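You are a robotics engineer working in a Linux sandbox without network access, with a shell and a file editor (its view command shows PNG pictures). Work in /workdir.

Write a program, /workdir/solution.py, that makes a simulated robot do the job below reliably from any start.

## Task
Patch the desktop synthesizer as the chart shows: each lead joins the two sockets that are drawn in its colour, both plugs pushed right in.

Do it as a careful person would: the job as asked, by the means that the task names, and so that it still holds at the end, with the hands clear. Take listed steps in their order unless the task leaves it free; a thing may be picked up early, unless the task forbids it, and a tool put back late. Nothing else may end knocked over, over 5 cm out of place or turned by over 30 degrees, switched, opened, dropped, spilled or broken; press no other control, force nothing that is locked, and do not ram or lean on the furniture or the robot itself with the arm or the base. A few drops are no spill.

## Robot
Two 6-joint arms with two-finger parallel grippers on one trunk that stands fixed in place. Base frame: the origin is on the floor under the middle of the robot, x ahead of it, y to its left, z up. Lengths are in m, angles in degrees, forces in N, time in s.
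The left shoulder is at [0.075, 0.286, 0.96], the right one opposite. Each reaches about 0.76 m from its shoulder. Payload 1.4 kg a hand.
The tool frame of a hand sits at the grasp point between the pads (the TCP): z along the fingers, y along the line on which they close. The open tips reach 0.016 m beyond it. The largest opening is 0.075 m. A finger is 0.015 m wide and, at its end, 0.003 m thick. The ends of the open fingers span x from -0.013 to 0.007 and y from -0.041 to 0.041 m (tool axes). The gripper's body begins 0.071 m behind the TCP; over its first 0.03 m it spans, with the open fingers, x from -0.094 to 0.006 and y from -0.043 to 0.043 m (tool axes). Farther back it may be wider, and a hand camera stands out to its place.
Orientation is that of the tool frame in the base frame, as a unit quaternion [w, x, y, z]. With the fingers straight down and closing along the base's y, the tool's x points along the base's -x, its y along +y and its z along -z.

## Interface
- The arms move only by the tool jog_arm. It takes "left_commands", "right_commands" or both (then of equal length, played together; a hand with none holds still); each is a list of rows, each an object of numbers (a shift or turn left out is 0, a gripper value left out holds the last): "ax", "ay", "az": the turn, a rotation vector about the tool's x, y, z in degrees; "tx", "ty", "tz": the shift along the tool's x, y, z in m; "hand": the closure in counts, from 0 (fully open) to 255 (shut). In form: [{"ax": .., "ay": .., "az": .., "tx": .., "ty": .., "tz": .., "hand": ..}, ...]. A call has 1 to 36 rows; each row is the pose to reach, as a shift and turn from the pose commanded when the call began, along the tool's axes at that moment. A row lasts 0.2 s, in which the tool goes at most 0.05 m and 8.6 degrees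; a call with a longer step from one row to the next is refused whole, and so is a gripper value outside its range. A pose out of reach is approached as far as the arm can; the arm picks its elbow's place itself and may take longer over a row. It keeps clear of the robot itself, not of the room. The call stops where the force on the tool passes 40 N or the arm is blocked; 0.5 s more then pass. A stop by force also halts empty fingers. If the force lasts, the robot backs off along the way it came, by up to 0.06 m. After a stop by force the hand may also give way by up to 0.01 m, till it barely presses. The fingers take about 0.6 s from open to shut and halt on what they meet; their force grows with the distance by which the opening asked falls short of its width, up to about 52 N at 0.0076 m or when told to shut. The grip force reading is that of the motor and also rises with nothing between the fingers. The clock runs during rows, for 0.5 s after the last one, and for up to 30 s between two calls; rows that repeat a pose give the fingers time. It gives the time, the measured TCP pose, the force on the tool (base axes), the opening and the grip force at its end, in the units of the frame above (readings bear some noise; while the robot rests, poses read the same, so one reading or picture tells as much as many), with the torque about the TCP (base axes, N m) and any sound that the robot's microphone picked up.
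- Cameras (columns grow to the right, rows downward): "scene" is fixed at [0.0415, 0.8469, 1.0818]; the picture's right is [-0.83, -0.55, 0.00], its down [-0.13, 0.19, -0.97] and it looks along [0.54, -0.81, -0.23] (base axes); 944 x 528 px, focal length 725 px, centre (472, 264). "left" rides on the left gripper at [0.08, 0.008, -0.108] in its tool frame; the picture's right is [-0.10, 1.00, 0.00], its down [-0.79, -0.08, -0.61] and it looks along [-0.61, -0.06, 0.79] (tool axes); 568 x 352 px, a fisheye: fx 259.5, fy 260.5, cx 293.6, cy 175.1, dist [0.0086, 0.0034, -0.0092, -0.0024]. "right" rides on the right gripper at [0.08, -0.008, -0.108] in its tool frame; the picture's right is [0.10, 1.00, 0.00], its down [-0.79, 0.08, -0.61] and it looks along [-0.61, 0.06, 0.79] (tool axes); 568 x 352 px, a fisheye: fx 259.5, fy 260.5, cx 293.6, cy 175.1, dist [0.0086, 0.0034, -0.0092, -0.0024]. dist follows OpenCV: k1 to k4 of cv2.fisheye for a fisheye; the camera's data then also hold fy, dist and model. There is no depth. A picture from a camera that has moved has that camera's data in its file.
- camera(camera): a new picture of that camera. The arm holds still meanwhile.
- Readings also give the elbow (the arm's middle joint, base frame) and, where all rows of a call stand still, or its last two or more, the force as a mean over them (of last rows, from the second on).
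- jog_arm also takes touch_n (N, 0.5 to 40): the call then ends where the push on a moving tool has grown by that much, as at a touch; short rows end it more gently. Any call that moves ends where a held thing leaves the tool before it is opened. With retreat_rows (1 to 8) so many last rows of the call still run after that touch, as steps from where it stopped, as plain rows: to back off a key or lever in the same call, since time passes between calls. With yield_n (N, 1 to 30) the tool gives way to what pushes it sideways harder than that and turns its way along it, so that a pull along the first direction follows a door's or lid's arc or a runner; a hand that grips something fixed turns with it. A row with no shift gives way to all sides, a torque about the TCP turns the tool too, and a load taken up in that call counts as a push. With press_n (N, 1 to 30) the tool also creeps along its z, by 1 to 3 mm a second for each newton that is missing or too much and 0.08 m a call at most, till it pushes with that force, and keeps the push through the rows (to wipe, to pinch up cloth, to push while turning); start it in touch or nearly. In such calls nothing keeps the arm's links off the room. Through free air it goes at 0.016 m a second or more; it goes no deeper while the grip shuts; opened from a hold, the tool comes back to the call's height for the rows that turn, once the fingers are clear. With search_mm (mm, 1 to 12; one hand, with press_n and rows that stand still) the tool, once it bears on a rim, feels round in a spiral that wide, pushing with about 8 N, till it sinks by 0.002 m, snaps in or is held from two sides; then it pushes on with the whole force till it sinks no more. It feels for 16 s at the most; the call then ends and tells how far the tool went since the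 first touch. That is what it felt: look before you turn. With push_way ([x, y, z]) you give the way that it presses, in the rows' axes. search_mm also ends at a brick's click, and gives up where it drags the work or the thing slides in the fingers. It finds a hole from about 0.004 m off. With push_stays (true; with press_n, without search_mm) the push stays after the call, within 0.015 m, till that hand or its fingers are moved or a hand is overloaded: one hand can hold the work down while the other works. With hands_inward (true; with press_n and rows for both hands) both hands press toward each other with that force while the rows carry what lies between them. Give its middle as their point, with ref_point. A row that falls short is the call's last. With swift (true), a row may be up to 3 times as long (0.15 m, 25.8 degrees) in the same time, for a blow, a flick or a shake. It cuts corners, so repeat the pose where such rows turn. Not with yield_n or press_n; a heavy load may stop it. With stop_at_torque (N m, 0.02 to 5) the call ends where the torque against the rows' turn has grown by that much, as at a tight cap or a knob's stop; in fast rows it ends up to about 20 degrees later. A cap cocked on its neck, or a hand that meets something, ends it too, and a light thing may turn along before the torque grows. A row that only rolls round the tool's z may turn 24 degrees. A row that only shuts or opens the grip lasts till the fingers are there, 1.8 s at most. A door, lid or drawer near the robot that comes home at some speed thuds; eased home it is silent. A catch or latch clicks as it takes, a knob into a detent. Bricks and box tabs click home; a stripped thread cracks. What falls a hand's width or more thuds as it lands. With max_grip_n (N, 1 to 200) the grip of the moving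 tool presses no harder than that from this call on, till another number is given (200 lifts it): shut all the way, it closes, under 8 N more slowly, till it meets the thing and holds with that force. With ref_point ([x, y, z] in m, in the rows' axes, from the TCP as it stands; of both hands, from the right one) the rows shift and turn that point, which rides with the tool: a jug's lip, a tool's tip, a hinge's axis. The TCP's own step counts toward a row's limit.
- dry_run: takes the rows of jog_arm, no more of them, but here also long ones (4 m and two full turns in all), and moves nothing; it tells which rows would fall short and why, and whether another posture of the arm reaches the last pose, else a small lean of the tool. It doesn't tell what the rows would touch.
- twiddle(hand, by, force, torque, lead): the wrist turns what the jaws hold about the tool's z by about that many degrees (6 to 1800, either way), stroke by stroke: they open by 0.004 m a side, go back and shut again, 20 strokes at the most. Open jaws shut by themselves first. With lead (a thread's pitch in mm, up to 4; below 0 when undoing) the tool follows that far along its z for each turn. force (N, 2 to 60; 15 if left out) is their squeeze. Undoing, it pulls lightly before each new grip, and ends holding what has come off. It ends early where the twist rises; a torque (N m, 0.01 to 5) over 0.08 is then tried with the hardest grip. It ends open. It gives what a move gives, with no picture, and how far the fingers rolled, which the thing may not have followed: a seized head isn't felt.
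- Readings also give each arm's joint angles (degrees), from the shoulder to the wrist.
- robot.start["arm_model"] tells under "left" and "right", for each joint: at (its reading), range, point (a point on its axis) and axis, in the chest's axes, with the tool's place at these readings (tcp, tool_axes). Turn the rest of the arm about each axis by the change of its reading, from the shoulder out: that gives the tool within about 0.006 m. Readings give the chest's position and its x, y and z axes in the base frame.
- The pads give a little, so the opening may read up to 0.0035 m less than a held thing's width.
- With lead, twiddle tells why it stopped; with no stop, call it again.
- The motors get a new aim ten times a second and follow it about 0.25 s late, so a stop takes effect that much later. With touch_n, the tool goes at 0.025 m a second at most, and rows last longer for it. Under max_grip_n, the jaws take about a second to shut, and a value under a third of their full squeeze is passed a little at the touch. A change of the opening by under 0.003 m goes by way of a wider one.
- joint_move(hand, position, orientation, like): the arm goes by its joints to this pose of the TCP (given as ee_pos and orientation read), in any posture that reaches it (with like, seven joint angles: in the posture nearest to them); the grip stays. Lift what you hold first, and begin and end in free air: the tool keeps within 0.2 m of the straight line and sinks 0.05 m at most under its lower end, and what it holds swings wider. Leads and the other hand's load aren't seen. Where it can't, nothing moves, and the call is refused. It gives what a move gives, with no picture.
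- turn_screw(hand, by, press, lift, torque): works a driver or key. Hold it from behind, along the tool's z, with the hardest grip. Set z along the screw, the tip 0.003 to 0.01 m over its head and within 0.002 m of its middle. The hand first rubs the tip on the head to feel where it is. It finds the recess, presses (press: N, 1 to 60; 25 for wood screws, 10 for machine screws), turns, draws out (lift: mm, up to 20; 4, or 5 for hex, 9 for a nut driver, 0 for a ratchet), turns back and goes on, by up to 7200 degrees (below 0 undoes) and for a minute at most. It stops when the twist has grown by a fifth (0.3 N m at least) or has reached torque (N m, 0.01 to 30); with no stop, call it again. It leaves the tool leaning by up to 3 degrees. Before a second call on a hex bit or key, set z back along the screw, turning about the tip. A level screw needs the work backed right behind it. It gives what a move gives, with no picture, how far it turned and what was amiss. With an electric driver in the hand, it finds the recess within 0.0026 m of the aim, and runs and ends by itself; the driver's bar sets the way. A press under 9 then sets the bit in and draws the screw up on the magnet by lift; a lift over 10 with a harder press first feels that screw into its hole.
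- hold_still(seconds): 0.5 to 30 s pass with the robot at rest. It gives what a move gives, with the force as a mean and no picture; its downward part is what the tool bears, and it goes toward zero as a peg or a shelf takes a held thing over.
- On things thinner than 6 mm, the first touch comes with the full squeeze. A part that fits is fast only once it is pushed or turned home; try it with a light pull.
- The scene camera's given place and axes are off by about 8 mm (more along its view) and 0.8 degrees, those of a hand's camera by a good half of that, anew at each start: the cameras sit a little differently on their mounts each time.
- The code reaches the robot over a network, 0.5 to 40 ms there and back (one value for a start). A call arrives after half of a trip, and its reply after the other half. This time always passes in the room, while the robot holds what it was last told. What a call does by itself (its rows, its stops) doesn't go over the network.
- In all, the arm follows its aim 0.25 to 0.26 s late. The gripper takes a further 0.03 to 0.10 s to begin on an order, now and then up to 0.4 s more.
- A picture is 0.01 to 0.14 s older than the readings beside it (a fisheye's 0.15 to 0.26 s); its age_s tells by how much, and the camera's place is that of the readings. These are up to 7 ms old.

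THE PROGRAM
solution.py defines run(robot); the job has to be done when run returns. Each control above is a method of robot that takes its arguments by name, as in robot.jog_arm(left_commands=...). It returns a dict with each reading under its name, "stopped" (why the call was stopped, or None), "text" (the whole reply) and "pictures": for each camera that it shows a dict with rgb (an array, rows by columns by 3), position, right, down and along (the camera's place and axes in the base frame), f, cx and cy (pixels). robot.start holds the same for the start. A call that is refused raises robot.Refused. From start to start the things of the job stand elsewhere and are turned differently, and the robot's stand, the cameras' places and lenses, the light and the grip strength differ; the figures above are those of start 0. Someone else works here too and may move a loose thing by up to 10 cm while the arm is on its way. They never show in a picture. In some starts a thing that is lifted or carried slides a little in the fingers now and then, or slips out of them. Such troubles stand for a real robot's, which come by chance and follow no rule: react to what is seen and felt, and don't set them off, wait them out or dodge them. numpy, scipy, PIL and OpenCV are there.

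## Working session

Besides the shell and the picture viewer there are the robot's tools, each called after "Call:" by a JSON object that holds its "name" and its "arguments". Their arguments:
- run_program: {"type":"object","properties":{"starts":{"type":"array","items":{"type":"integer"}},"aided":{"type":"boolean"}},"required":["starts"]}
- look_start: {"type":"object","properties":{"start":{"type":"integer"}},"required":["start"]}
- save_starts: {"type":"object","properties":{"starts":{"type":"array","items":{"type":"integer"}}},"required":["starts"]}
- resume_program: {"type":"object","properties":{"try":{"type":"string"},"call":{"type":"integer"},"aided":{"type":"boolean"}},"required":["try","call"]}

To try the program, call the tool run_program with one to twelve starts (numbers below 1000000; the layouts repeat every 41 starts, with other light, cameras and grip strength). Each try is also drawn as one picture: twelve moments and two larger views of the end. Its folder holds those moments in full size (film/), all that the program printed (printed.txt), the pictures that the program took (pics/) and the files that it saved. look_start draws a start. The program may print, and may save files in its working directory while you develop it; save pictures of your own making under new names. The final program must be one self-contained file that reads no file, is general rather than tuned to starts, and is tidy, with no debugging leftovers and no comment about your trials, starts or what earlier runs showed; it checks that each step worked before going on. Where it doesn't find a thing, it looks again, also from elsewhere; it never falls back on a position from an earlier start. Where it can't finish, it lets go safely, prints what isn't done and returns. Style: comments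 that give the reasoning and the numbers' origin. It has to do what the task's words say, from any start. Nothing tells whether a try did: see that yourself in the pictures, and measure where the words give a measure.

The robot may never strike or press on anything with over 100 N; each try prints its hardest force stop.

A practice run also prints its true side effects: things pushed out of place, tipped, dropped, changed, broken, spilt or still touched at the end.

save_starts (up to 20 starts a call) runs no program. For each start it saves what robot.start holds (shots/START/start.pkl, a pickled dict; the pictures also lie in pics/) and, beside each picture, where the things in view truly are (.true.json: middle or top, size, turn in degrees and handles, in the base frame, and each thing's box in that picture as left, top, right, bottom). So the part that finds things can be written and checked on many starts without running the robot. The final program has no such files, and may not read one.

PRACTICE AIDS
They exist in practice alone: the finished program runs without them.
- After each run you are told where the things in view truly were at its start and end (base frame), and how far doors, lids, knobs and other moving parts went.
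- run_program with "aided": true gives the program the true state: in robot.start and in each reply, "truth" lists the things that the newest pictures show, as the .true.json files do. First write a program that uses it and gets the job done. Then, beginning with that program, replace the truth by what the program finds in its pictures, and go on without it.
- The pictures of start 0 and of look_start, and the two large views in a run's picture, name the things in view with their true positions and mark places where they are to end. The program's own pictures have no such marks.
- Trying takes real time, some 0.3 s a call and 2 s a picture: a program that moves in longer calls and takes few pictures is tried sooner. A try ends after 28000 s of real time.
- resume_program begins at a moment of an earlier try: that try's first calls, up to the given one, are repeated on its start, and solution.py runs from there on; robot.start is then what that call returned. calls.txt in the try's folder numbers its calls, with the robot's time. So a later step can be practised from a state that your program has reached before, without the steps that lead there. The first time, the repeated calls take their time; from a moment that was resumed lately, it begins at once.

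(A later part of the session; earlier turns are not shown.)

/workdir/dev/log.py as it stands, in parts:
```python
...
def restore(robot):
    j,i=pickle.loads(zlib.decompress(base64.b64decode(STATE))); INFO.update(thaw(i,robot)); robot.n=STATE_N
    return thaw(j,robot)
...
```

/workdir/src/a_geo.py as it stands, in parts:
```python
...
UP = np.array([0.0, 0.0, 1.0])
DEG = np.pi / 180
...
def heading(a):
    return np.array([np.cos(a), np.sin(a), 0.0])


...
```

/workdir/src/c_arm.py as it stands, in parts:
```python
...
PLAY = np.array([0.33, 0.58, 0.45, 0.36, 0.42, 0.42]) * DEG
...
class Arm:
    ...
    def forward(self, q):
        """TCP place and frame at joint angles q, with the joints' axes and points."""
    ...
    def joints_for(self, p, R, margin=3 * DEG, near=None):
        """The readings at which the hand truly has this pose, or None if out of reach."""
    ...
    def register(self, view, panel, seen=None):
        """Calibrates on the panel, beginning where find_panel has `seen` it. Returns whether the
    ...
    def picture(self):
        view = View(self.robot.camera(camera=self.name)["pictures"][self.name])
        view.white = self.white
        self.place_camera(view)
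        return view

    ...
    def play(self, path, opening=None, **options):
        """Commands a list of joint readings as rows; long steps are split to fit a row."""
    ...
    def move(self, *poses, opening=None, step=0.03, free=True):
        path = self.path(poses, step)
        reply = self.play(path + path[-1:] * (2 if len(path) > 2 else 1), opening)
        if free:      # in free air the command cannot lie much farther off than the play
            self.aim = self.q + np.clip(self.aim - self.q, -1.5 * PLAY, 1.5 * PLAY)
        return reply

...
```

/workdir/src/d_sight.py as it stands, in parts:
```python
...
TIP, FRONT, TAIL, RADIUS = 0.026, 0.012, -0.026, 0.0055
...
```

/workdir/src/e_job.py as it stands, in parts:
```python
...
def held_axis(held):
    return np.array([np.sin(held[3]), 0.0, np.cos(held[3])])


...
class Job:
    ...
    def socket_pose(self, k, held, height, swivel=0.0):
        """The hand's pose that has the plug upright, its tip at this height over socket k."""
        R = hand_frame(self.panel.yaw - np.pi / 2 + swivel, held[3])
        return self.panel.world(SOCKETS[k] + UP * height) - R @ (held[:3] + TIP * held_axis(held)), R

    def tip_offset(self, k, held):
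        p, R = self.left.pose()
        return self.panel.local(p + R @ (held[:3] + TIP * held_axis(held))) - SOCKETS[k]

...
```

```bash
cd /workdir && cat src/b_panel.py src/d_sight.py
```

```text
# ---------------------------------------------------------------- the synthesizer's panel
# Panel frame: origin in the middle of its face, x to the player's right, y to the back.
# The figures are the instrument's own, measured on rectified pictures of it.

CASE = np.array([0.168, 0.085])      # half length and half depth, wooden cheeks included
CASE_HEIGHT = 0.040
FACE_X = 0.159                       # where the cream face meets the cheeks
BAND_X, BAND_Y = 0.1532, (-0.0178, 0.0347)    # the dark stripe behind the outputs
SOCKETS = np.array([[(i - 3.5) * 0.037, y, 0.0005] for y in (0.007, -0.049) for i in range(8)])


def panel_edges():
    """Points on the panel's printed edges, each with its normal toward the bright side."""
    lines = [((-0.145, BAND_Y[0]), (0.145, BAND_Y[0]), (0, -1), 30),
             ((-0.145, BAND_Y[1]), (0.145, BAND_Y[1]), (0, 1), 30),
             ((-0.150, -CASE[1]), (0.150, -CASE[1]), (0, 1), 20)]
    for s in (-1, 1):
        lines += [((s * BAND_X, -0.012), (s * BAND_X, 0.030), (s, 0), 6),
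                  ((s * FACE_X, -0.078), (s * FACE_X, 0.075), (-s, 0), 12)]
    points = np.vstack([np.linspace((*a, 0), (*b, 0), n) for a, b, _, n in lines])
    normals = np.vstack([np.tile((*normal, 0.0), (n, 1)) for _, _, normal, n in lines])
    return points, normals


EDGE_POINTS, EDGE_NORMALS = panel_edges()


class Panel:
    """Where the synthesizer stands."""

    def __init__(self, centre, yaw):
        self.centre, self.yaw, self.R = np.array(centre, float), yaw, turn(UP * yaw)
        self.table = self.centre[2] - CASE_HEIGHT

    def world(self, local):
        return self.centre + np.asarray(local) @ self.R.T

    def local(self, world):
        return (world - self.centre) @ self.R

    def gap(self, world):
        """Level distance of points from the case; negative above it."""
        d = np.abs(self.local(world)[..., :2]) - CASE
        return np.linalg.norm(np.maximum(d, 0), axis=-1) + np.minimum(d.max(-1), 0)


def search_panel(view, near, reach, yaws, count):
    """Coarse search: the view, laid flat at the panel's height, is correlated with the
    pattern of cream face, dark stripe and dark surround. Returns the best few places."""
    cell, size = 0.004, 0.2
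    grid = ground_grid(near, reach + size, cell)
    seen = sample(cv2.GaussianBlur(view.log, (0, 0), 1.2), view.pixel(grid))
    seen = np.where(np.isnan(seen), np.nanmedian(view.log), seen).astype(np.float32)
    scores = []
    for yaw in yaws:
        x, y, _ = np.moveaxis(ground_grid(np.zeros(3), size, cell) @ turn(UP * yaw), -1, 0)
        face = (abs(x) < FACE_X) & (abs(y) < CASE[1])
        band = (abs(x) < BAND_X) & (y > BAND_Y[0]) & (y < BAND_Y[1])
        knobs = (x > -0.065) & (x < 0.14) & (y > 0.055)
        used = (abs(x) < CASE[0] + 0.002) & (y < CASE[1]) & (y > -CASE[1] - 0.008) & ~knobs
        score = cv2.matchTemplate(seen, (face & ~band).astype(np.float32), cv2.TM_CCOEFF_NORMED,
                                  mask=used.astype(np.float32))
        scores.append(np.where(np.abs(np.nan_to_num(score, nan=9)) <= 1, score, -1))
    scores, half, found = np.array(scores), round(size / cell), []
    for _ in range(count):
        i, r, c = np.unravel_index(scores.argmax(), scores.shape)
        found.append(Panel(grid[r + half, c + half], yaws[i]))
        scores[:, max(r - 8, 0):r + 9, max(c - 8, 0):c + 9] = -1
    return found


def find_edges(view, pixel, reach, visible):
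    """The strongest dark-to-bright step within `reach` px of each visible edge point."""
    at = pixel(EDGE_POINTS)
    along = unit(pixel(EDGE_POINTS + np.cross(EDGE_NORMALS, UP) * 1e-3) - at)
    normal = along[:, ::-1] * [1, -1]
    normal *= np.sign(((pixel(EDGE_POINTS + EDGE_NORMALS * 1e-3) - at) * normal).sum(1))[:, None]
    steps = np.arange(-reach - 3, reach + 3.1, 0.5)
    strips = (at[:, None, None] + normal[:, None, None] * steps[:, None]
              + along[:, None, None] * np.arange(-2, 3)[:, None, None])
    profile = sample(view.grey, strips).mean(1)
    steps = steps[3:-3]
    place, _ = peaks((profile[:, 6:] - profile[:, :-6]) * (1 - 0.3 * (steps / (reach + 3)) ** 2))
    ratio = (profile[:, 6:] / profile[:, :-6])[np.arange(len(at)), np.round(place).astype(int)]
    found = np.flatnonzero((np.nan_to_num(ratio) > 1.35) & visible)
    return found, (at + normal * (steps[0] + place / 2)[:, None])[found], normal[found]


def find_holes(view, pixel, reach):
    """Open sockets: a 4 mm spot that is darker than its nut nearly all the way round."""
    ring = np.array([heading(a) for a in np.arange(12) * np.pi / 6])
    steps = np.arange(-reach, reach + 0.1, 0.5)
    shifts = np.stack(np.meshgrid(steps, steps), -1)[:, :, None]
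    found, places = [], []
    for k, hole in enumerate(SOCKETS):
        inner = sample(view.log, shifts + pixel(hole + np.vstack([ring[::2] * 0.0012, 0 * UP]))).mean(-1)
        outer = sample(view.log, shifts + pixel(hole + ring * 0.0035))
        score = np.nan_to_num(outer.mean(-1) - inner)
        at = np.unravel_index(score.argmax(), score.shape)
        inside = 0 < min(at) and max(at) < len(steps) - 1
        if inside and score[at] > 0.15 and np.sort(outer[at])[1] - inner[at] > 0.08:
            found.append(k)
            place = peaks(np.array([score[at[0]], score[:, at[1]]]))[0]
            places.append(pixel(hole) + place / 2 - reach)
    return np.array(found, int), np.reshape(places, (-1, 2))


def track_panel(view, panel, prior_cov, reaches, x=np.zeros(6)):
    """Fits the camera's pose to the panel's edges and holes, from the correction x on (turn
    about the camera, shift; world axes). Returns the correction, its information, and the share
    of the visible panel that agrees with it; None for that share if too little is visible."""
    def projection(x):
        R, C = turn(x[:3]) @ view.R, view.C + x[3:]
        return lambda local: view.pixel(panel.world(local), R, C)

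    def residuals(x):
        pixel = projection(x)
        return np.r_[((pixel(EDGE_POINTS[edges]) - edge_at) * normals).sum(1),
                     (pixel(SOCKETS[holes]) - hole_at).ravel()]

    prior_info = np.linalg.inv(prior_cov)
    visible = view.shows(view.C + (panel.world(EDGE_POINTS) - view.C - x[3:]) @ turn(x[:3]))
    if visible.sum() < 18:
        return x, prior_info, None
    holes, hole_at = np.zeros(0, int), np.zeros((0, 2))
    for reach in reaches:
        edges, edge_at, normals = find_edges(view, projection(x), reach, visible)
        if reach <= 5:
            holes, hole_at = find_holes(view, projection(x), reach)
        x, info = robust_fit(residuals, x, prior_info, [max(0.6, reach / k) for k in (1.5, 2.5, 4, 6)])
    fits = np.abs(residuals(x)) < 0.8
    edges, holes = edges[fits[:len(edges)]], fits[len(edges):].reshape(-1, 2).all(1).sum()
    # The long edges also fit a panel that is shifted along them, so the ends count apart.
    groups = [EDGE_NORMALS[:, axis] != 0 for axis in (0, 1)]
    view.counts = [(int(g[edges].sum()), int((g & visible).sum())) for g in groups], int(holes)
    return x, info, min((g[edges].sum() + holes + 1) / ((g & visible).sum() + 2) for g in groups)


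def find_panel(view, near, reach, yaws, heights=(0.0,)):
    """The panel as this view alone places it, within `reach` of `near`; or None."""
    prior, best = np.diag([2 * DEG] * 2 + [3 * DEG] + [0.015] * 3) ** 2, (0.7, None)
    for height in heights:
        for panel in search_panel(view, near + UP * height, reach, yaws, 1 + int(reach / 0.07)):
            x, _, share = track_panel(view, panel, prior, (18, 9, 4, 2.5))
            if share is not None and share > best[0]:
                best = (share, Panel(view.C + (panel.centre - view.C - x[3:]) @ turn(x[:3]), panel.yaw - x[2]))
    return best[1]


# ---------------------------------------------------------------- colours, the chart, plugs

# Hues of the five plastics once the grey table is taken as white. They scatter by about 4
# degrees; wood and the orange things on the table lie near 22, between red and yellow.
HUES = {"red": 2, "yellow": 48, "green": 129, "blue": 224, "purple": 265}


def table_white(views, panel):
    """The camera's colour for grey: that of the table just before and beside the case."""
    grid = panel.world(ground_grid(-UP * CASE_HEIGHT, 0.24, 0.005)).reshape(-1, 3)
    grid = grid[(np.abs(panel.gap(grid) - 0.04) < 0.02) & (panel.local(grid)[:, 1] < 0)]
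    seen = np.vstack([sample(v.rgb.astype(np.float32), v.pixel(grid), 0) for v in views])
    seen = seen[seen.sum(1) > 0.6 * np.percentile(seen.sum(1), 90)]
    return np.median(seen, 0)


def chroma(view, colour):
    """Each pixel's colourfulness as a complex number; this plastic's hue lies along the real axis."""
    rgb = cv2.GaussianBlur(view.rgb.astype(np.float32), (0, 0), 0.6) / view.white.astype(np.float32)
    r, g, b = np.moveaxis(rgb, -1, 0)
    return ((r - (g + b) / 2) + 0.866j * (g - b)) / (rgb.max(-1) + 0.1) * np.exp(-1j * HUES[colour] * DEG)


def coverage(view, colour):
    """For each pixel, how surely (0 to 1) it shows this plastic. The plastics' saturation is
    0.35 to 0.65, that of the cream panel under 0.15."""
    c = chroma(view, colour)
    near_hue = np.clip((17 * DEG + 0.015 / (np.abs(c) + 0.01) - np.abs(np.angle(c))) / (8 * DEG), 0, 1)
    return (np.clip((c.real - 0.12) / 0.24, 0, 1) * near_hue).astype(np.float32)


def thick_places(cover, least):
    """Coloured spots at least `least` px in radius that stand free: (places, radii), widest first."""
    depth = cv2.distanceTransform((cover > 0.45).astype(np.uint8), cv2.DIST_L2, 5)
    depth = cv2.GaussianBlur(depth, (0, 0), 0.8)
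    rows, columns = np.nonzero((depth >= least) & (depth >= cv2.dilate(depth, np.ones((9, 9)))))
    places, radii = np.stack([columns, rows], 1).astype(float), depth[rows, columns]
    free = [np.mean(around(cover, at, 2 * r + 3)) < 0.4 for at, r in zip(places, radii)]
    order = [i for i in np.argsort(-radii) if free[i]][:60]
    return places[order], radii[order]


def around(image, at, radius):
    angles = np.arange(24) * np.pi / 12
    return sample(image, at + radius * np.stack([np.cos(angles), np.sin(angles)], 1), 0)


def chart_link(view, colour, near):
    """A colour's two discs on the chart: one on the dark stripe, one lower down on the light
    paper, and a line between them, within 0.35 m of `near`. Returns their pixels, or None."""
    tint = chroma(view, colour).real.astype(np.float32)
    places, radii = thick_places(coverage(view, colour), 1.8)
    close = np.linalg.norm(np.cross(view.ray(places), near - view.C), axis=1) < 0.35
    places, radii = places[close], radii[close]
    rings = [np.median(around(view.grey, at, 2 * r + 3)) for at, r in zip(places, radii)]
    ground = np.array(rings) / view.white.mean()      # the paper is about as light as the table
    rise = view.ray(places)[:, 2]
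    best = (0, None)
    for i, j in itertools.permutations(range(len(places)), 2):
        size, length = min(radii[i], radii[j]), np.linalg.norm(places[i] - places[j])
        if (ground[j] > max(0.7, 1.5 * ground[i]) and rise[i] > rise[j] and 4 < length / size < 35
                and max(radii[i], radii[j]) < 1.7 * size):
            way = np.linspace(places[i], places[j], 30)
            across = unit(places[j] - places[i])[::-1] * [1, -1]
            line = np.max([sample(tint, way + k * across, 0) for k in (-1, 0, 1)], 0)
            aside = np.max([sample(tint, way + k * (size + 4) * across, 0) for k in (-1, 1)], 0)
            stands_out = np.mean(line - aside > 0.06)
            if stands_out > 0.7 and size * stands_out > best[0]:
                best = (size * stands_out, places[[i, j]])
    return best[1]


def read_chart(view, panel):
    """Which sockets each colour joins: {colour: (output, input)}, or None if not legible.

    The discs lie on the chart's grid of two rows by eight. Every way of numbering them is
    tried; the right one fits a square-angled grid whose dark stripe ends beside the outer
    columns."""
    links = [chart_link(view, colour, panel.world([0, 0.25, 0.08])) for colour in HUES]
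    if any(link is None for link in links):
        return None
    pixels = np.array(links).transpose(1, 0, 2)
    rays = view.ray(pixels)
    ahead = unit(rays.sum((0, 1)))
    right = unit(np.cross(ahead, UP))
    axes = np.array([right, np.cross(ahead, right), ahead])
    seen = rays @ axes.T
    seen = seen[..., :2] / seen[..., 2:]
    rank = np.argsort(np.argsort(seen[..., 0]))
    # The stripe ends 0.62 columns beyond the outer sockets: points on both sides of both ends.
    ends = np.array([[[(3.5 + s * (4.12 + d), row, 1) for row in np.linspace(-0.3, 0.3, 7)]
                      for d in (-0.17, 0.13)] for s in (-1, 1)])
    best = (0.3, None)
    for outputs, inputs in itertools.product(itertools.combinations(range(8), 5), repeat=2):
        columns = np.array([np.array(outputs)[rank[0]], np.array(inputs)[rank[1]]])
        grid = np.stack([columns, np.repeat([[0], [1]], 5, 1), np.ones((2, 5))], -1).reshape(-1, 3)
        H = cv2.findHomography(grid[:, :2], seen.reshape(-1, 2))[0]
        if H is None:
            continue
        H = axes.T @ H
        miss = np.abs(view.pixel(view.C + grid @ H.T) - pixels.reshape(-1, 2)).max()
        if miss < 3 and abs(unit(H[:, 0]) @ unit(H[:, 1])) < 0.3:
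            tone = np.median(sample(view.log, view.pixel(view.C + ends @ H.T)), -1)
            step = np.nansum(tone[:, 1] - tone[:, 0])
            if step > best[0]:
                best = (step, columns)
    if best[1] is None:
        return None
    return {colour: (int(back), 8 + int(front)) for colour, (back, front) in zip(HUES, best[1].T)}


# A plug along its axis, from the middle of its 52 mm: the pin's tip, the front of the 11 mm
# body, and the end of the 10 mm taper from which the cable leaves.
TIP, FRONT, TAIL, RADIUS = 0.026, 0.012, -0.026, 0.0055


def plug_pattern():
    """Test points just inside and outside a plug's outline: (along the axis, across it, toward
    the front rim's far side; in m) and their weights, + where it is coloured, - where not."""
    rows = []
    for s in (-1, 1):
        for along in range(-14, 11, 4):
            rows += [(along, 4.2 * s, 0, 1), (along, 6.9 * s, 0, -1)]
        rows += [(10.5, 3 * s, 4.4, 3), (13.5, 3 * s, 4.4, -3), (18, 3 * s, 4.4, -1.5), (23, 2 * s, 0, -1),
                 (5, 1.5 * s, 0, 1), (-8, 1.5 * s, 0, 1), (-20, 2.6 * s, 0, 1), (-21, 5.6 * s, 0, -1),
                 (-26, 4.4 * s, 0, -1), (-27, 0.3 * s, 0, 1.5), (-32, 4.8 * s, 0, -1)]
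    rows = np.array(rows, float)
    return rows[:, :3] * 1e-3, rows[:, 3] / rows[rows[:, 3] > 0, 3].sum()


PLUG_POINTS, PLUG_WEIGHTS = plug_pattern()


def plug_match(view, cover, centres, axes):
    """How well plugs at these poses fit the coloured area: 1 for a perfect fit."""
    sight = unit(centres - view.C)
    across = unit(np.cross(axes, sight))
    rim = np.cross(across, axes) * -np.sign((axes * sight).sum(-1, keepdims=True))
    points = centres[:, None] + PLUG_POINTS @ np.stack([axes, across, rim], 1)
    return sample(cover, view.pixel(points), 0) @ PLUG_WEIGHTS


def climb(score, x, steps, rounds=7):
    """Pattern search for the maximum of a function that scores many rows of parameters at once."""
    offsets = np.array(list(itertools.product((-1, 0, 1), repeat=len(x))))
    for _ in range(rounds):
        for _ in range(4):
            values = score(x + offsets * steps)
            x = x + offsets[values.argmax()] * steps
            if values.max() <= values[len(values) // 2]:
                break
        steps = np.multiply(steps, 0.6)
    return x, float(values.max())


class Plug:
    """A plug that lies somewhere: its middle, the way its pin points, and how well it matched."""

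    def __init__(self, centre, axis, score):
        self.centre, self.axis, self.score = centre, axis, score


def find_plugs(view, panel, colour, standing=()):
    """The plugs of a colour that lie on the table or on the panel, best first. `standing`
    names sockets in which a plug of this colour stands, to be passed over."""
    cover = coverage(view, colour)
    for k in standing:
        foot, top = view.pixel(panel.world(SOCKETS[k] + [0 * UP, UP * 0.04]))
        width = 0.02 * view.f[0] / np.linalg.norm(panel.world(SOCKETS[k]) - view.C)
        cv2.line(cover, tuple(foot.astype(int)), tuple(top.astype(int)), 0, int(width) + 1)
    found = []
    for uv, radius in zip(*thick_places(cover, 1.6)):
        level = panel.centre[2] if panel.gap(view.on_level(uv, panel.centre[2] + RADIUS)) < 0 else panel.table
        at = view.on_level(uv, level + RADIUS)
        distance = np.linalg.norm(at - view.C)
        if (distance > 0.6 or not 0.0028 < radius * distance / view.f[0] < 0.008
                or any(np.linalg.norm(at - plug.centre) < 0.022 for plug in found)):
            continue
        sight = view.ray(uv) / -view.ray(uv)[2]

        def poses(x):
            # The cable may hold a plug's rear up; the plug then rests on its pin's tip.
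            ahead, dip = x[:, 2], np.abs(x[:, 3])
            axes = np.stack([np.cos(ahead) * np.cos(dip), np.sin(ahead) * np.cos(dip), -np.sin(dip)], 1)
            rise = np.maximum(FRONT * np.sin(dip), TIP * np.sin(dip) - 0.004)
            return at + x[:, :2] @ np.eye(3)[:2] - rise[:, None] * sight, axes

        def score(x):
            return plug_match(view, cover, *poses(x)) - 0.15 * np.abs(x[:, 3])

        tries = np.array([(*(heading(a)[:2] * s), a, 0) for a in np.arange(36) * 10 * DEG
                          for s in np.arange(-0.008, 0.0121, 0.002)])
        x, value = climb(score, tries[score(tries).argmax()], [0.001, 0.001, 4 * DEG, 8 * DEG])
        if value > 0.53:
            centres, axes = poses(x[None])
            found.append(Plug(centres[0], axes[0], value))
    return sorted(found, key=lambda plug: -plug.score)


def find_held_plug(view, colour, guess, spread):
    """The plug between the fingers: ((x, y, z) of its middle in the tool frame and its angle
    from the tool's z toward x, score). The camera looks along the gap between the pads, so
    depth and angle show only weakly; they keep near the guess."""
    cover, (p, R) = coverage(view, colour), view.hand

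    def score(x):
        axes = np.stack([np.sin(x[:, 3]), 0 * x[:, 3], np.cos(x[:, 3])], 1)
        match = plug_match(view, cover, p + x[:, :3] @ R.T, axes @ R.T)
        return match - 0.01 * (((x - guess) / spread) ** 2).sum(1)

    along = np.array([np.sin(guess[3]), 0, np.cos(guess[3]), 0])
    tries = np.array([guess + s * along + [0, y, 0, 0] for s in np.arange(-0.015, 0.0151, 0.001)
                      for y in (-0.002, -0.001, 0, 0.001, 0.002)])
    return climb(score, tries[score(tries).argmax()], [0.001, 0.0005, 0.001, 2 * DEG])


class TableMap:
    """What the hand cameras last saw on the table's level: bare table, a lead, or something else."""
    CELL, BARE, OTHER = 0.005, len(HUES), len(HUES) + 1

    def __init__(self, panel):
        self.points = ground_grid(np.array([0.45, 0.15, panel.table]), 0.6, self.CELL)
        self.label = np.full(self.points.shape[:2], self.OTHER)

    def update(self, view, panel):
        uv, way = view.pixel(self.points), view.C - self.points
        behind_case = panel.gap(self.points + way * CASE_HEIGHT / way[..., 2:]) < 0.008
        seen = view.shows(self.points) & (unit(way)[..., 2] > 0.45) & ~behind_case
        rgb = cv2.GaussianBlur(view.rgb.astype(np.float32), (0, 0), 1.5) / view.white.astype(np.float32)
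        rgb = sample(rgb, uv, 0)
        # The floor is brown, and darker than the table even where that lies in the arm's shadow.
        bare = (rgb.mean(-1) > 0.45) & (np.ptp(rgb, axis=-1) < 0.17 * rgb.max(-1))
        label = np.where(bare, self.BARE, self.OTHER)
        for i, colour in enumerate(HUES):
            lead = cv2.dilate((coverage(view, colour) > 0.4).astype(np.float32), np.ones((7, 7)))
            label[sample(lead, uv, 0) > 0] = i
        self.label[seen] = label[seen]

    def room(self, panel, colour):
        """A function: how far points lie from the table's edge, the case and all other leads."""
        free = (self.label == self.BARE) | (self.label == list(HUES).index(colour))
        taken = cv2.morphologyEx((self.label == self.OTHER).astype(np.uint8), cv2.MORPH_OPEN, np.ones((3, 3)))
        free |= (self.label == self.OTHER) & (taken == 0)       # specks of shadow or glare
        local = panel.local(self.points)
        chart = (local[..., 1] > CASE[1]) & (np.abs(local[..., 0]) < 0.26)
        free &= (panel.gap(self.points) > 0) & ~chart
        distance = cv2.distanceTransform(free.astype(np.uint8), cv2.DIST_L2, 5) * self.CELL
        return lambda points: sample(distance, (points - self.points[0, 0])[..., :2] / self.CELL, 0)
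```

```bash
cd /workdir && for f in dev/build.sh dev/harness.py dev/log.py dev/full.py dev/e3.py dev/e6.py dev/e7.py dev/ck.sh dev/p.sh dev/ldck.py dev/mv.py dev/sh.py dev/u.py; do echo "#### $f"; cat $f; done; ls runs | tail -30
```

```text
#### dev/build.sh
#!/bin/bash
# build.sh [experiment.py]: src parts (+ development harness) -> solution.py
cd /workdir
if [ -z "$1" ]; then cat src/[a-z]_*.py > solution.py; else cat src/[a-z]_*.py dev/harness.py dev/log.py "$@" > solution.py; fi
python3 -c "import ast;ast.parse(open('solution.py').read())"
#### dev/harness.py


# ======== development harness
import pickle, traceback, time, copyreg
np.set_printoptions(precision=3, suppress=True, linewidth=200)
class Spy:
    Refused = Exception
    def __init__(s, robot):
        s._r = robot; s.start = robot.start; s.n = 0; s.truth = robot.start.get('truth'); s.Refused = robot.Refused; s.pics = 2; s.last = {}
    def __getattr__(s, k):
        if k.startswith('_'): raise AttributeError(k)
        def f(**kw):
            r = getattr(s._r, k)(**kw)
            if k=='dry_run':
                s.n += 1
                if 'every row is in reach' not in r['text']: print('   |#%d dry'%s.n, r['text'][:150].replace('\n',' '))
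                return r
            s.n += 1; s.last.update(r)
            if r.get('truth'): s.truth = r['truth']
            for l in r['text'].split('\n'):
                if not l.startswith(('t:', 'left_', 'right_', 'chest', 'taken', 'left joints', 'right joints')): print('   |#%d' % s.n, l[:300])
            return r
        return f
    def __reduce__(s): return (dict, ())
def things(spy, name):
    T = spy.truth; T = T['things'] if isinstance(T, dict) else T
    return [t for t in T if name in t['name']]
def run(robot):
    spy = Spy(robot)
    try: experiment(spy)
    except Exception: print('\n'.join(l for l in traceback.format_exc().split('\n') if l.strip(' ~^'))[-500:])
    save()
    print('calls', spy.n); print(' ' * 2500)
#### dev/log.py
import base64, zlib
def freeze(o):
    if isinstance(o,TableMap): return ('OBJ','TableMap',{'label':o.label.astype(np.uint8),'z':float(o.points[0,0,2])})
    if isinstance(o,(Job,Arm,Panel,Plug)): return ('OBJ',type(o).__name__,{k:freeze(v) for k,v in o.__dict__.items() if k!='robot' and not isinstance(v,View)})
    if isinstance(o,dict): return {k:freeze(v) for k,v in o.items()}
    if isinstance(o,list): return [freeze(v) for v in o]
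    if isinstance(o,set): return ('SET',[a.name if isinstance(a,Arm) else a for a in o])
    return o
def thaw(o,robot):
    if isinstance(o,tuple) and o and isinstance(o[0],str) and o[0]=='OBJ':
        if o[1]=='TableMap':
            m=TableMap(Panel([0,0,o[2]['z']+CASE_HEIGHT],0)); m.label=o[2]['label'].astype(int); return m
        c=globals()[o[1]]; x=c.__new__(c); x.__dict__={k:thaw(v,robot) for k,v in o[2].items()}
        if c in (Job,Arm): x.robot=robot
        if c is Job: x.parked={getattr(x,n) for n in x.parked}
        return x
    if isinstance(o,tuple) and o and isinstance(o[0],str) and o[0]=='SET': return set(o[1])
    if isinstance(o,dict): return {k:thaw(v,robot) for k,v in o.items()}
    if isinstance(o,list): return [thaw(v,robot) for v in o]
    return o
LOG=[]; CK={}; INFO={}; STACK=[]
def cnt(v):
    if not hasattr(v,'counts'): return '-'
    (a,b),h=v.counts; return '%d/%d %d/%d h%d%s'%(*a,*b,h,'' if getattr(v,'on_panel',True) else ' OFF')
MOVES=[]
def instrument(robot,steps,scene=()):
    count={'left':0,'right':0}
    def near_truth(job,arm):
        if not robot.truth: return None
        sy=things(robot,'synth')
        if sy: INFO['TP']=Panel([*sy[0]['centre'][:2],.7815],sy[0]['yaw']*DEG)
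        if 'TP' not in INFO: return None
        p,R=arm.pose(); best=None
        for t in things(robot,'patch plug'):
            c=job.panel.world(INFO['TP'].local(np.array(t['centre']))); d=(c-p)@R
            if best is None or np.linalg.norm(d)<np.linalg.norm(best[0]): best=(d,t,c)
        return best if best and np.linalg.norm(best[0])<.1 else None
    pic=Arm.picture
    def picture(arm):
        v=pic(arm); count[arm.name]+=1; v.tag=(arm.name,count[arm.name]); return v
    Arm.picture=picture
    play=Arm.play
    def play2(arm,path,opening=None,**o):
        q0,a0=arm.q.copy(),arm.aim.copy(); r=play(arm,path,opening,**o)
        MOVES.append(dict(n=robot.n,arm=arm.name,q0=q0,a0=a0,path=np.array(path),q=arm.q.copy(),o=list(o),where=list(STACK),force=arm.force)); return r
    Arm.play=play2
    def show(x):
        if isinstance(x,Arm): return x.name
        if isinstance(x,Plug): return '%s/%d'%(x.centre[:2].round(3),azimuth(x.axis)/DEG)
        return str(x.round(3) if isinstance(x,np.ndarray) else x)
    def wrapm(name):
        f=getattr(Job,name)
        def g(self,*a,**k):
            if name!='look':
                print('#%d %s%s'%(robot.n,' '*len(STACK),name),*[show(x) for x in a if not isinstance(x,(tuple,list,View))])
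                CK.setdefault(robot.n,zlib.compress(pickle.dumps((freeze(self),freeze(INFO)))))
            STACK.append(name)
            try: r=f(self,*a,**k)
            except Trouble as e: print('#%d !! %s: %s'%(robot.n,name,e)); raise
            finally: STACK.pop()
            if name=='look':
                arm=a[0]; t=near_truth(self,arm); s=''; lean=np.arcsin(-arm.pose()[1][2,0])/DEG
                if t: s='%s %s tilt %d lean %.0f'%(t[1]['name'][:3],(t[0]*1e3).round(1),t[1]['tilt'],lean)
                if t and STACK[-1:]==['insert']:
                    l=INFO['TP'].local(np.array(t[1]['centre']))-SOCKETS; s+=' off %s'%(l[np.linalg.norm(l[:,:2],axis=1).argmin()]*1e3).round(0)
                if 'held' in INFO and STACK[-1:]==['insert']: s+=' est %s'%(self.tip_offset(*INFO['held'])*1e3).round(1)
                print('#%d      %s%d %s'%(robot.n,r.tag[0][0],r.tag[1],cnt(r)),s)
                LOG.append(dict(tag=r.tag,n=robot.n,where=list(STACK),R=r.R,C=r.C,hand=r.hand,white=r.white,opening=arm.opening,panel=(self.panel.centre,self.panel.yaw),truth=robot.truth,near=t,lean=lean,seated=dict(self.seated)))
            if name in scene: robot.camera(camera='scene')
            return r
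        setattr(Job,name,g)
    for n in ('look',)+tuple(steps): wrapm(n)
    sp=Job.socket_pose
    def sp2(self,k,held,*a,**kw): INFO['held']=(k,held); return sp(self,k,held,*a,**kw)
    Job.socket_pose=sp2
    fh=find_held_plug
    def fh2(*a):
        r=fh(*a); print('      held',(r[0][:3]*1e3).round(1),'%.1f score %.2f'%(r[0][3]/DEG,r[1])); return r
    globals()['find_held_plug']=fh2
def restore(robot):
    j,i=pickle.loads(zlib.decompress(base64.b64decode(STATE))); INFO.update(thaw(i,robot)); robot.n=STATE_N
    return thaw(j,robot)
def save():
    pickle.dump(LOG,open('log.pkl','wb')); pickle.dump(CK,open('ck.pkl','wb')); pickle.dump(MOVES,open('moves.pkl','wb'))
STEPS=('pick','lay','stage','tip_up','insert','overview','patch')
#### dev/full.py
def experiment(robot):
    instrument(robot,STEPS,('insert',))
    Job(robot).run()
#### dev/e3.py
def experiment(robot):
    instrument(robot,STEPS)
    job=Job(robot); job.survey()
    colour=max(HUES,key=lambda c: job.seen[c][0].centre[1] if job.seen[c] else -9)
    job.take(colour); job.tip_up(colour,1)
    back=job.chart[colour][0]
    job.lay(job.left, colour, 0.25, job.landing_for(colour, back), job.socket_pose(back, UPRIGHT, 0.05))
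    job.insert(colour, back)
#### dev/e6.py
def experiment(robot):
    job=restore(robot); arm=job.left; rng=np.random.default_rng(1); D=[]; k=1
    held=np.array([-.0072,-.0004,.0186,29.5*DEG])
    def rec(kind):
        v=arm.picture(); ok=arm.register(v,job.panel); t=job.tip_offset(k,held)*1e3
        D.append(dict(kind=kind,aim=arm.aim.copy(),q=arm.q.copy(),F=np.array(robot.last['left_force']),M=np.array(robot.last['left_moment']),post=arm.pose(),tip=t)); return t
    def pose(o): p,R=job.socket_pose(k,held,0); return p+job.panel.R@o,R
    arm.move(pose(np.array([0,0,.02]))); rec('start')
    for i in range(26):
        o=np.r_[rng.uniform(-.003,.003,2),0]
        arm.move(pose(o+UP*.008),step=.01); arm.move(pose(o+UP*.004),step=.01); a=rec('hover')
        arm.move(pose(o-UP*.008),step=.004,free=False); b=rec('down')
        print(i,'goal',(o[:2]*1e3).round(1),'hover',a.round(1),'down',b.round(1),arm.force)
    o=np.array([.012,0,0]); arm.move(pose(o+UP*.01),step=.01); arm.move(pose(o-UP*.003),step=.004,free=False); rec('p0')
    p,R,axes,pts=arm.forward(arm.q); tip=p+R@(held[:3]+TIP*held_axis(held)); J=np.cross(axes,tip-pts); a0=arm.aim.copy(); q0=arm.q.copy()
    K=np.array([80,80,80,10,10,10.])
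    for F in (4,8,12,16,20,12,4):
        arm.play([a0+J@(-UP*F)/K]*3); t=rec('press'); print(F,'tip',t.round(1),'F',arm.force,'dq',((arm.q-q0)/DEG).round(1),'cmd',((arm.aim-a0)/DEG).round(1),'lean %.1f'%(np.arcsin(-arm.pose()[1][2,0])/DEG))
    pickle.dump(D,open('d.pkl','wb'))
#### dev/e7.py
def experiment(robot):
    job=restore(robot); arm=job.left; rng=np.random.default_rng(1); D=[]; k=1
    held=np.array([-.0078,-.0004,.0182,29*DEG]); K=np.array([80,80,80,10,10,10.])
    def rec():
        v=arm.picture(); ok=arm.register(v,job.panel); return job.tip_offset(k,held)
    def pose(o): p,R=job.socket_pose(k,held,0); return p+job.panel.R@o,R
    arm.move(pose(np.array([0,0,.02]))); rec()
    for trial in range(4):
        target=np.r_[rng.uniform(-.003,.003,2),.004]
        g=arm.joints_for(*pose(target),0,arm.q)
        p,R,axes,pts=arm.forward(g); tip=p+R@(held[:3]+TIP*held_axis(held)); J=np.vstack([np.cross(axes,tip-pts).T,axes.T])
        down=np.linalg.solve(J,np.r_[-UP,0,0,0]); s=np.where(down<0,-1,1); s[4]=-s[0]*np.sign(J[:3,0]@J[:3,4])
        if trial==0: print('down per 10mm',(down*.01/DEG).round(2),'tip of backoff',(J[:3]@(-s*PLAY*3)*1e3).round(1))
        c=g+s*PLAY
        for i in range(5):
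            lift=-down*.012
            rows=[c+lift,c+lift-s*PLAY*4,c+lift-s*PLAY*4,c+lift-s*PLAY*2,c+lift,c+lift*.66,c+lift*.33,c,c]
            arm.play(rows); o=rec(); e=target-o
            print(trial,i,'err',(-e*1e3).round(1),'lag',((arm.aim-arm.q)*s/DEG).round(2))
            if i!=1: c=c+np.linalg.solve(J,np.r_[job.panel.R@e,0,0,0])
#### dev/ck.sh
#!/bin/bash
# ck.sh RUN N -> dev/state.py
cd /workdir; python3 - "$1" "$2" <<'PY'
import sys,glob,base64,pickle
b=pickle.load(open(glob.glob('runs/%s*/ck.pkl'%sys.argv[1])[0],'rb'))[int(sys.argv[2])]
open('dev/state.py','w').write('STATE=%r\nSTATE_N=%s\n'%(base64.b64encode(b),sys.argv[2]))
PY
#### dev/p.sh
#!/bin/bash
# p.sh RUN [first [count]]: the printed logs, trimmed
for d in /workdir/runs/$1*; do echo "== $(basename $d)"; cut -c1-${W:-150} $d/printed.txt | grep -v '^ *$' | grep -v -E '^(red|yellow|green|blue|purple) \[|dry |^  File|^    (try|return|raise|r=|self\.|arm\.|reply|job\.)' | tail -n +${2:-1} | head -n ${3:-80}; done
#### dev/ldck.py
from lay import *
exec(open('/workdir/dev/log.py').read())
def job_at(run,n):
    d=glob.glob('/workdir/runs/%s*'%run)[0]; ck=pickle.load(open(d+'/ck.pkl','rb'))
    return thaw(pickle.loads(zlib.decompress(ck[n]))[0],None)
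#### dev/mv.py
from lay import *
run,a,b=sys.argv[1],int(sys.argv[2]),int(sys.argv[3])
d=glob.glob('../runs/%s*'%run)[0]; M=pickle.load(open(d+'/moves.pkl','rb'))
A={n:Arm(Fake(int(d.split('start')[1])%41),n) for n in ('left','right')}
np.set_printoptions(precision=1)
for m in M:
    if a<=m['n']<=b:
        f=lambda q:A[m['arm']].forward(q)[0]*1e3
        print(m['n'],m['o'][:2],'rows',len(m['path']),'cmd step',f(m['path'][-1])-f(m['a0']),'moved',f(m['q'])-f(m['q0']),'F',m['force'],'lag',(m['path'][-1]-m['q'])/DEG)
#### dev/sh.py
import sys; from u import *
# usage: sh.py run cam ncols scale [x0 y0 x1 y1] [first last]
run,cam,n,k=sys.argv[1],sys.argv[2],int(sys.argv[3]),float(sys.argv[4])
d=glob.glob('/workdir/runs/%s*'%run)[0]
fs=[f for f in sorted(glob.glob(d+'/pics/*.png'),key=lambda f:int(os.path.basename(f).split('_')[0])) if any(c in os.path.basename(f) for c in cam.split(','))]
a=list(map(int,sys.argv[5:]))
if len(a) in (2,6): fs=[f for f in fs if a[-2]<=int(os.path.basename(f).split('_')[0])<=a[-1]]
ims=[]
for f in fs:
    im=cv2.imread(f)
    if len(a)>=4: im=im[a[1]:a[3],a[0]:a[2]]
    im=(255*(im/255.)**.8).astype(np.uint8)
    im=cv2.resize(im,None,fx=k,fy=k,interpolation=cv2.INTER_CUBIC if k>1 else cv2.INTER_AREA)
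    cv2.putText(im,os.path.basename(f)[:-4],(4,16),0,.55,(0,255,255),1); ims.append(im)
sheet(ims,n,'/workdir/tmp/a.png'); print(len(ims))
#### dev/u.py
import numpy as np, cv2, json, pickle, glob, os
from scipy.spatial.transform import Rotation as Rot
from scipy.optimize import least_squares
def loadpic(path):
    d=json.load(open(path[:-4]+'.json')); d['rgb']=cv2.imread(path)[:,:,::-1].copy(); return d
def camR(p):
    R=np.array([p['right'],p['down'],p['along']],float).T
    u,_,v=np.linalg.svd(R); return u@v
def proj(p,X):
    X=np.asarray(X,float)
    if p.get('model')=='fisheye':
        r=np.hypot(X[...,0],X[...,1])+1e-12; th=np.arctan2(r,X[...,2]); k=p['dist']; t2=th*th
        s=th*(1+t2*(k[0]+t2*(k[1]+t2*(k[2]+t2*k[3]))))/r
        return np.stack([p['cx']+p['f']*s*X[...,0],p['cy']+p['fy']*s*X[...,1]],-1)
    return np.stack([p['cx']+p['f']*X[...,0]/X[...,2],p['cy']+p['f']*X[...,1]/X[...,2]],-1)
def zoom(im,x0,y0,x1,y1,k,grid=10):
    z=cv2.resize(im[y0:y1,x0:x1],None,fx=k,fy=k,interpolation=cv2.INTER_CUBIC)
    return z
def sheet(ims,n,out):
    h=max(i.shape[0] for i in ims);w=max(i.shape[1] for i in ims)
    ims=[cv2.copyMakeBorder(i if i.ndim==3 else np.dstack([i]*3),0,h-i.shape[0],0,w-i.shape[1],cv2.BORDER_CONSTANT) for i in ims]
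    while len(ims)%n: ims.append(ims[0]*0)
    cv2.imwrite(out,np.vstack([np.hstack(ims[r:r+n]) for r in range(0,len(ims),n)]))
def plots(cells,ncol,out,w=230,h=190):
    """cells: list of (title,[(x,y,bgr),...])"""
    ims=[]
    for title,pts in cells:
        im=np.full((h,w,3),255,np.uint8); P=np.array([p[:2] for p in pts],float); lo=np.minimum(P.min(0),0); hi=np.maximum(P.max(0),0); d=(hi-lo)*.06+1e-9; lo-=d; hi+=d
        f=lambda x,y:(int((x-lo[0])/(hi[0]-lo[0])*w),int(h-(y-lo[1])/(hi[1]-lo[1])*(h-14)))
        cv2.line(im,f(lo[0],0),f(hi[0],0),(200,200,200)); cv2.line(im,f(0,lo[1]),f(0,hi[1]),(200,200,200))
        for x,y,c in pts: cv2.circle(im,f(x,y),2,c,-1)
        cv2.putText(im,'%s x%.1f..%.1f y%.2f..%.2f'%(title,lo[0],hi[0],lo[1],hi[1]),(2,11),0,.36,(0,0,0),1); cv2.rectangle(im,(0,0),(w-1,h-1),(0,0,0)); ims.append(im)
    sheet(ims,ncol,out)
010_start0
011_start0
012_start0
013_start0
014_start0
015_start0
016_start0
017_start0
018_start0
019_start0
020_start3
021_start3
022_start3
023_start3
024_start3
025_start3
026_start3
027_start3
028_start1
028_start2
028_start4
028_start5
029_start4
030_start1
030_start2
030_start4
031_start4
031_start5
032_start4
033_start4
```

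```bash
cd /workdir && ls runs/033_start4 runs/033_start4/pics | head -50; cat runs/033_start4/printed.txt | head -40; cd dev; python3 sh.py 033 left 2 1.0 1 4
```

```text
runs/033_start4:
calls.txt
ck.pkl
film
film.png
log.pkl
moves.pkl
pics
printed.txt
solution.py

runs/033_start4/pics:
071_left.json
071_left.png
073_left.json
073_left.png
076_left.json
076_left.png
078_left.json
078_left.png
080_left.json
080_left.png
083_left.json
083_left.png
085_left.json
085_left.png
087_left.json
087_left.png
090_left.json
090_left.png
092_left.json
092_left.png
094_left.json
094_left.png
097_left.json
097_left.png
099_left.json
099_left.png
101_left.json
101_left.png
104_left.json
104_left.png
106_left.json
106_left.png
108_left.json
108_left.png
111_left.json
111_left.png
113_left.json
113_left.png
down per 10mm [-0.    0.81  0.93 -1.74  0.   -0.  ] tip of backoff [ 9.2 -3.9 21.2]
0 0 err [-0.6 -3.7 -4.8] lag [ 0.06  0.62 -0.57 -0.37  0.27  0.32]
0 1 err [ 0.9 -1.6  0.4] lag [ 0.09  1.06 -1.34 -0.71  0.31  0.46]
0 2 err [0.8 0.4 1.6] lag [ 0.11  0.79 -0.56 -0.31  0.23  0.74]
0 3 err [-0.9 -1.4 -0.8] lag [ 0.04  0.66 -0.38  0.12  0.3   0.17]
0 4 err [ 1.   0.9 -1.2] lag [ 0.11  0.55 -0.57 -0.31  0.21  0.38]
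1 0 err [-0.4 -4.4 -3.5] lag [ 0.03  0.89 -0.84 -0.33  0.15  0.37]
1 1 err [ 0.8  1.1 -1.7] lag [ 0.15  0.5  -0.45 -0.23  0.21  0.36]
1 2 err [-0.2  0.5 -1.7] lag [ 0.04  0.64 -0.76 -0.5   0.16  0.38]
1 3 err [0.1 0.  1.3] lag [ 0.06  0.53 -0.22  0.16  0.25  0.49]
1 4 err [ 1.1 -2.   0.1] lag [ 0.07  1.23 -1.46 -0.5   0.25  0.62]
2 0 err [-1.4 -3.7 -3.6] lag [0.5  0.26 0.33 0.56 0.77 0.29]
2 1 err [ 0.5  0.7 -0.5] lag [0.38 0.24 0.21 0.28 0.64 0.19]
2 2 err [ 0.8 -0.6 -0.2] lag [ 0.29  0.64 -0.44 -0.04  0.38  0.15]
2 3 err [-1.2 -0.3  0.4] lag [ 0.49  0.59 -0.25  0.14  0.56  0.2 ]
2 4 err [ 1.9  0.9 -1.2] lag [ 0.25  0.48 -0.38 -0.12  0.48  0.09]
3 0 err [ 1.8 -2.7 -3.3] lag [ 0.05  0.71 -0.45 -0.07  0.19  0.31]
3 1 err [-1.2 -0.6 -1.1] lag [-0.1   0.72 -0.65 -0.24  0.15  0.28]
3 2 err [ 0.9  1.  -1.2] lag [ 0.16  0.61 -0.58 -0.41  0.21  0.42]
3 3 err [-1.1 -1.1 -0.1] lag [ 0.03  0.39 -0.04  0.3   0.16  0.4 ]
3 4 err [-0.3 -0.8 -1.8] lag [-0.01  0.63 -1.06 -0.73  0.16  0.25]
calls 96
                                                                                                                                                                                                                                                                                                                                                                                                                                                                                                                                                                                                                                                                                                                                                                                                                                                                                                                                                                                                                                                                                                                                                                                                                                                                                                                                                                                                                                                         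                                                                                                                                                                                                                                                                                                                                                                                                                                                                                                                                                                                                                                                                                                                                                                                                                                                                                                                                                                                                                                                                                                                                           Traceback (most recent call last):
  File "/workdir/dev/sh.py", line 15, in <module>
    sheet(ims,n,'/workdir/tmp/a.png'); print(len(ims))
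    ~~~~~^^^^^^^^^^^^^^^^^^^^^^^^^^^^
  File "/workdir/dev/u.py", line 20, in sheet
    h=max(i.shape[0] for i in ims);w=max(i.shape[1] for i in ims)
ValueError: max() iterable argument is empty
```

View /workdir/start0/pics/000_scene.png

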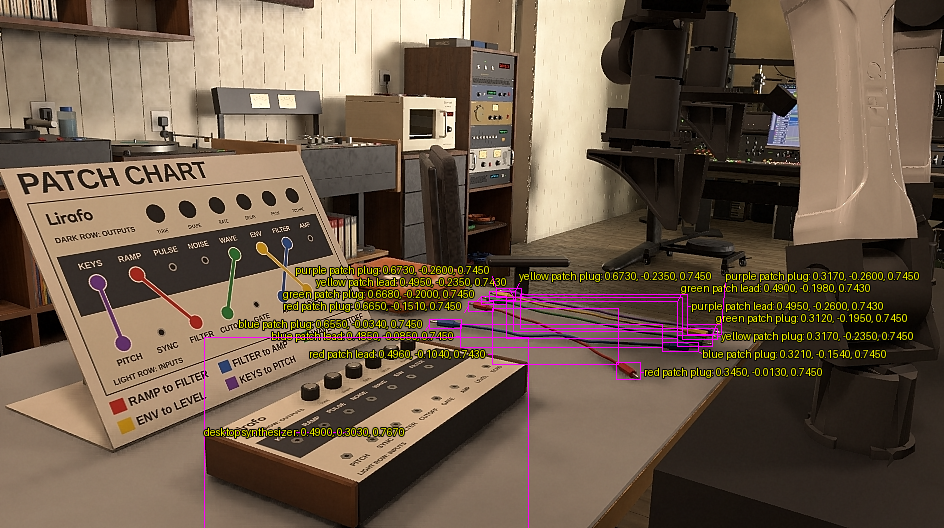

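```bash
cd /workdir/dev; python3 sh.py 033 left 2 1.0 71 73
```

```text
2
```

View /workdir/tmp/a.png

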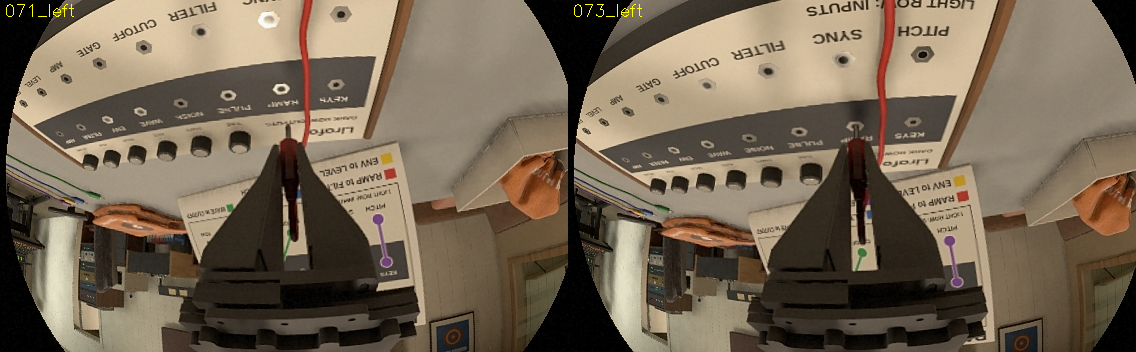

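```bash
cd /workdir; cat > dev/e8.py <<'EOF'
def experiment(robot):
    job=restore(robot); arm=job.left; rng=np.random.default_rng(2); D=[]; k=1
    held=np.array([-.0078,-.0004,.0182,29*DEG]); K=np.array([80,80,80,10,10,10.])
    def rec():
        v=arm.picture(); ok=arm.register(v,job.panel); return job.tip_offset(k,held)
    def pose(o): p,R=job.socket_pose(k,held,0); return p+job.panel.R@o,R
    arm.move(pose(np.array([0,0,.02]))); rec()
    g=arm.joints_for(*pose(np.array([0,0,.003])),0,arm.q)
    p,R,axes,pts=arm.forward(g); tip=p+R@(held[:3]+TIP*held_axis(held)); J=np.vstack([np.cross(axes,tip-pts).T,axes.T])
    shift=lambda d: np.linalg.solve(J,np.r_[job.panel.R@d,0,0,0]); push=lambda F: J[:3].T@(job.panel.R@F)/K
    print('compliance mm/N\n',(job.panel.R.T@J[:3]@np.diag(1/K)@J[:3].T@job.panel.R*1e3).round(1))
    print('tip mm per PLAY\n',(job.panel.R.T@J[:3]*PLAY*1e3).round(1))
    down=shift(-UP); s=np.where(down<0,-1,1); s[4]=-s[0]*np.sign(J[:3,0]@J[:3,4])
    c=g+s*PLAY; lift=-down*.014
    def come(c):
        arm.play([arm.q+lift*1.5]*2+[c+lift,c+lift-s*PLAY*4,c+lift-s*PLAY*4,c+lift-s*PLAY*2,c+lift,c+lift*.66,c+lift*.33,c,c]); return rec()
    for i in range(3):
        o=come(c); c=c+shift(np.array([0,0,.003])-o)*(1 if i==0 else .6)
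    for i in range(24):
        a=rng.uniform(0,7); t=heading(a)*rng.uniform(.001,.0045)
        c1=c+shift(t); h=come(c1)
        c2=c1+down*h[2]
        arm.play([c1+down*h[2]*.5,c2,c2+push(-UP*2),c2+push(-UP*4),c2+push(-UP*4)]); l=rec()
        q=arm.q.copy(); out=[]
        for A in (1.5,3):
            rows=[q+push(-UP*5+A*min(1,j/4,(24-j)/4)*heading(j*np.pi/4)) for j in range(1,25)]
            arm.play(rows+[q+push(-UP*6)]*2); w=rec(); out.append(w*1e3)
            if w[2]<-.003: break
        print(i,'hover',(h*1e3).round(1),'land',(l*1e3).round(1),'r %.1f'%(np.linalg.norm(l[:2])*1e3),'wig',*[o.round(1) for o in out])
EOF
dev/build.sh dev/state.py dev/e8.py
```

```text
(no output)
```

Call:
{"name": "resume_program", "arguments": {"try": "030_start4", "call": 54, "aided": true}}

```text
start 4: the program ran to its end; ended at 442 s after 182 calls; force stops 0; side effects: pat red a is still touched; picture: runs/034_start4/film.png
truly, at the start (base frame, m): red patch lead middle [0.564, -0.066, 0.743]; red patch plug middle [0.387, -0.076, 0.745], turned -82.0 degrees; red patch plug middle [0.742, -0.055, 0.745], turned 98.0 degrees; blue patch lead middle [0.595, -0.186, 0.743]; blue patch plug middle [0.417, -0.185, 0.745], turned -85.0 degrees; blue patch plug middle [0.773, -0.185, 0.745], turned 94.0 degrees; green patch lead middle [0.586, -0.114, 0.743]; green patch plug middle [0.409, -0.137, 0.745], turned -78.0 degrees; green patch plug middle [0.762, -0.091, 0.745], turned 101.0 degrees; yellow patch lead middle [0.586, -0.227, 0.743]; yellow patch plug middle [0.408, -0.23, 0.745], turned -85.0 degrees; yellow patch plug middle [0.764, -0.225, 0.745], turned 95.0 degrees; purple patch lead middle [0.595, -0.263, 0.743]; purple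 patch plug middle [0.417, -0.26, 0.745], turned -86.0 degrees; purple patch plug middle [0.773, -0.267, 0.745], turned 93.0 degrees; desktop synthesizer middle [0.558, 0.303, 0.767], turned -101.0 degrees
truly, at the end (base frame, m): red patch lead middle [0.569, 0.409, 0.801]; red patch plug middle [0.581, 0.393, 0.8], turned -11.0 degrees; red patch plug middle [0.434, 0.442, 0.753], turned -135.0 degrees; blue patch lead middle [0.595, -0.186, 0.743]; blue patch plug middle [0.417, -0.185, 0.745], turned -85.0 degrees; blue patch plug middle [0.773, -0.185, 0.745], turned 94.0 degrees; green patch lead middle [0.586, -0.114, 0.743]; green patch plug middle [0.409, -0.137, 0.745], turned -78.0 degrees; green patch plug middle [0.762, -0.091, 0.745], turned 101.0 degrees; yellow patch lead middle [0.586, -0.227, 0.743]; yellow patch plug middle [0.408, -0.23, 0.745], turned -85.0 degrees; yellow patch plug middle [0.764, -0.225, 0.745], turned 95.0 degrees; purple patch lead middle [0.595, -0.263, 0.743]; purple patch plug middle [0.417, -0.26, 0.745], turned -86.0 degrees; purple patch plug middle [0.773, -0.267, 0.745], turned 93.0 degrees; desktop synthesizer middle [0.558, 0.303, 0.767], turned -101.0 degrees
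```

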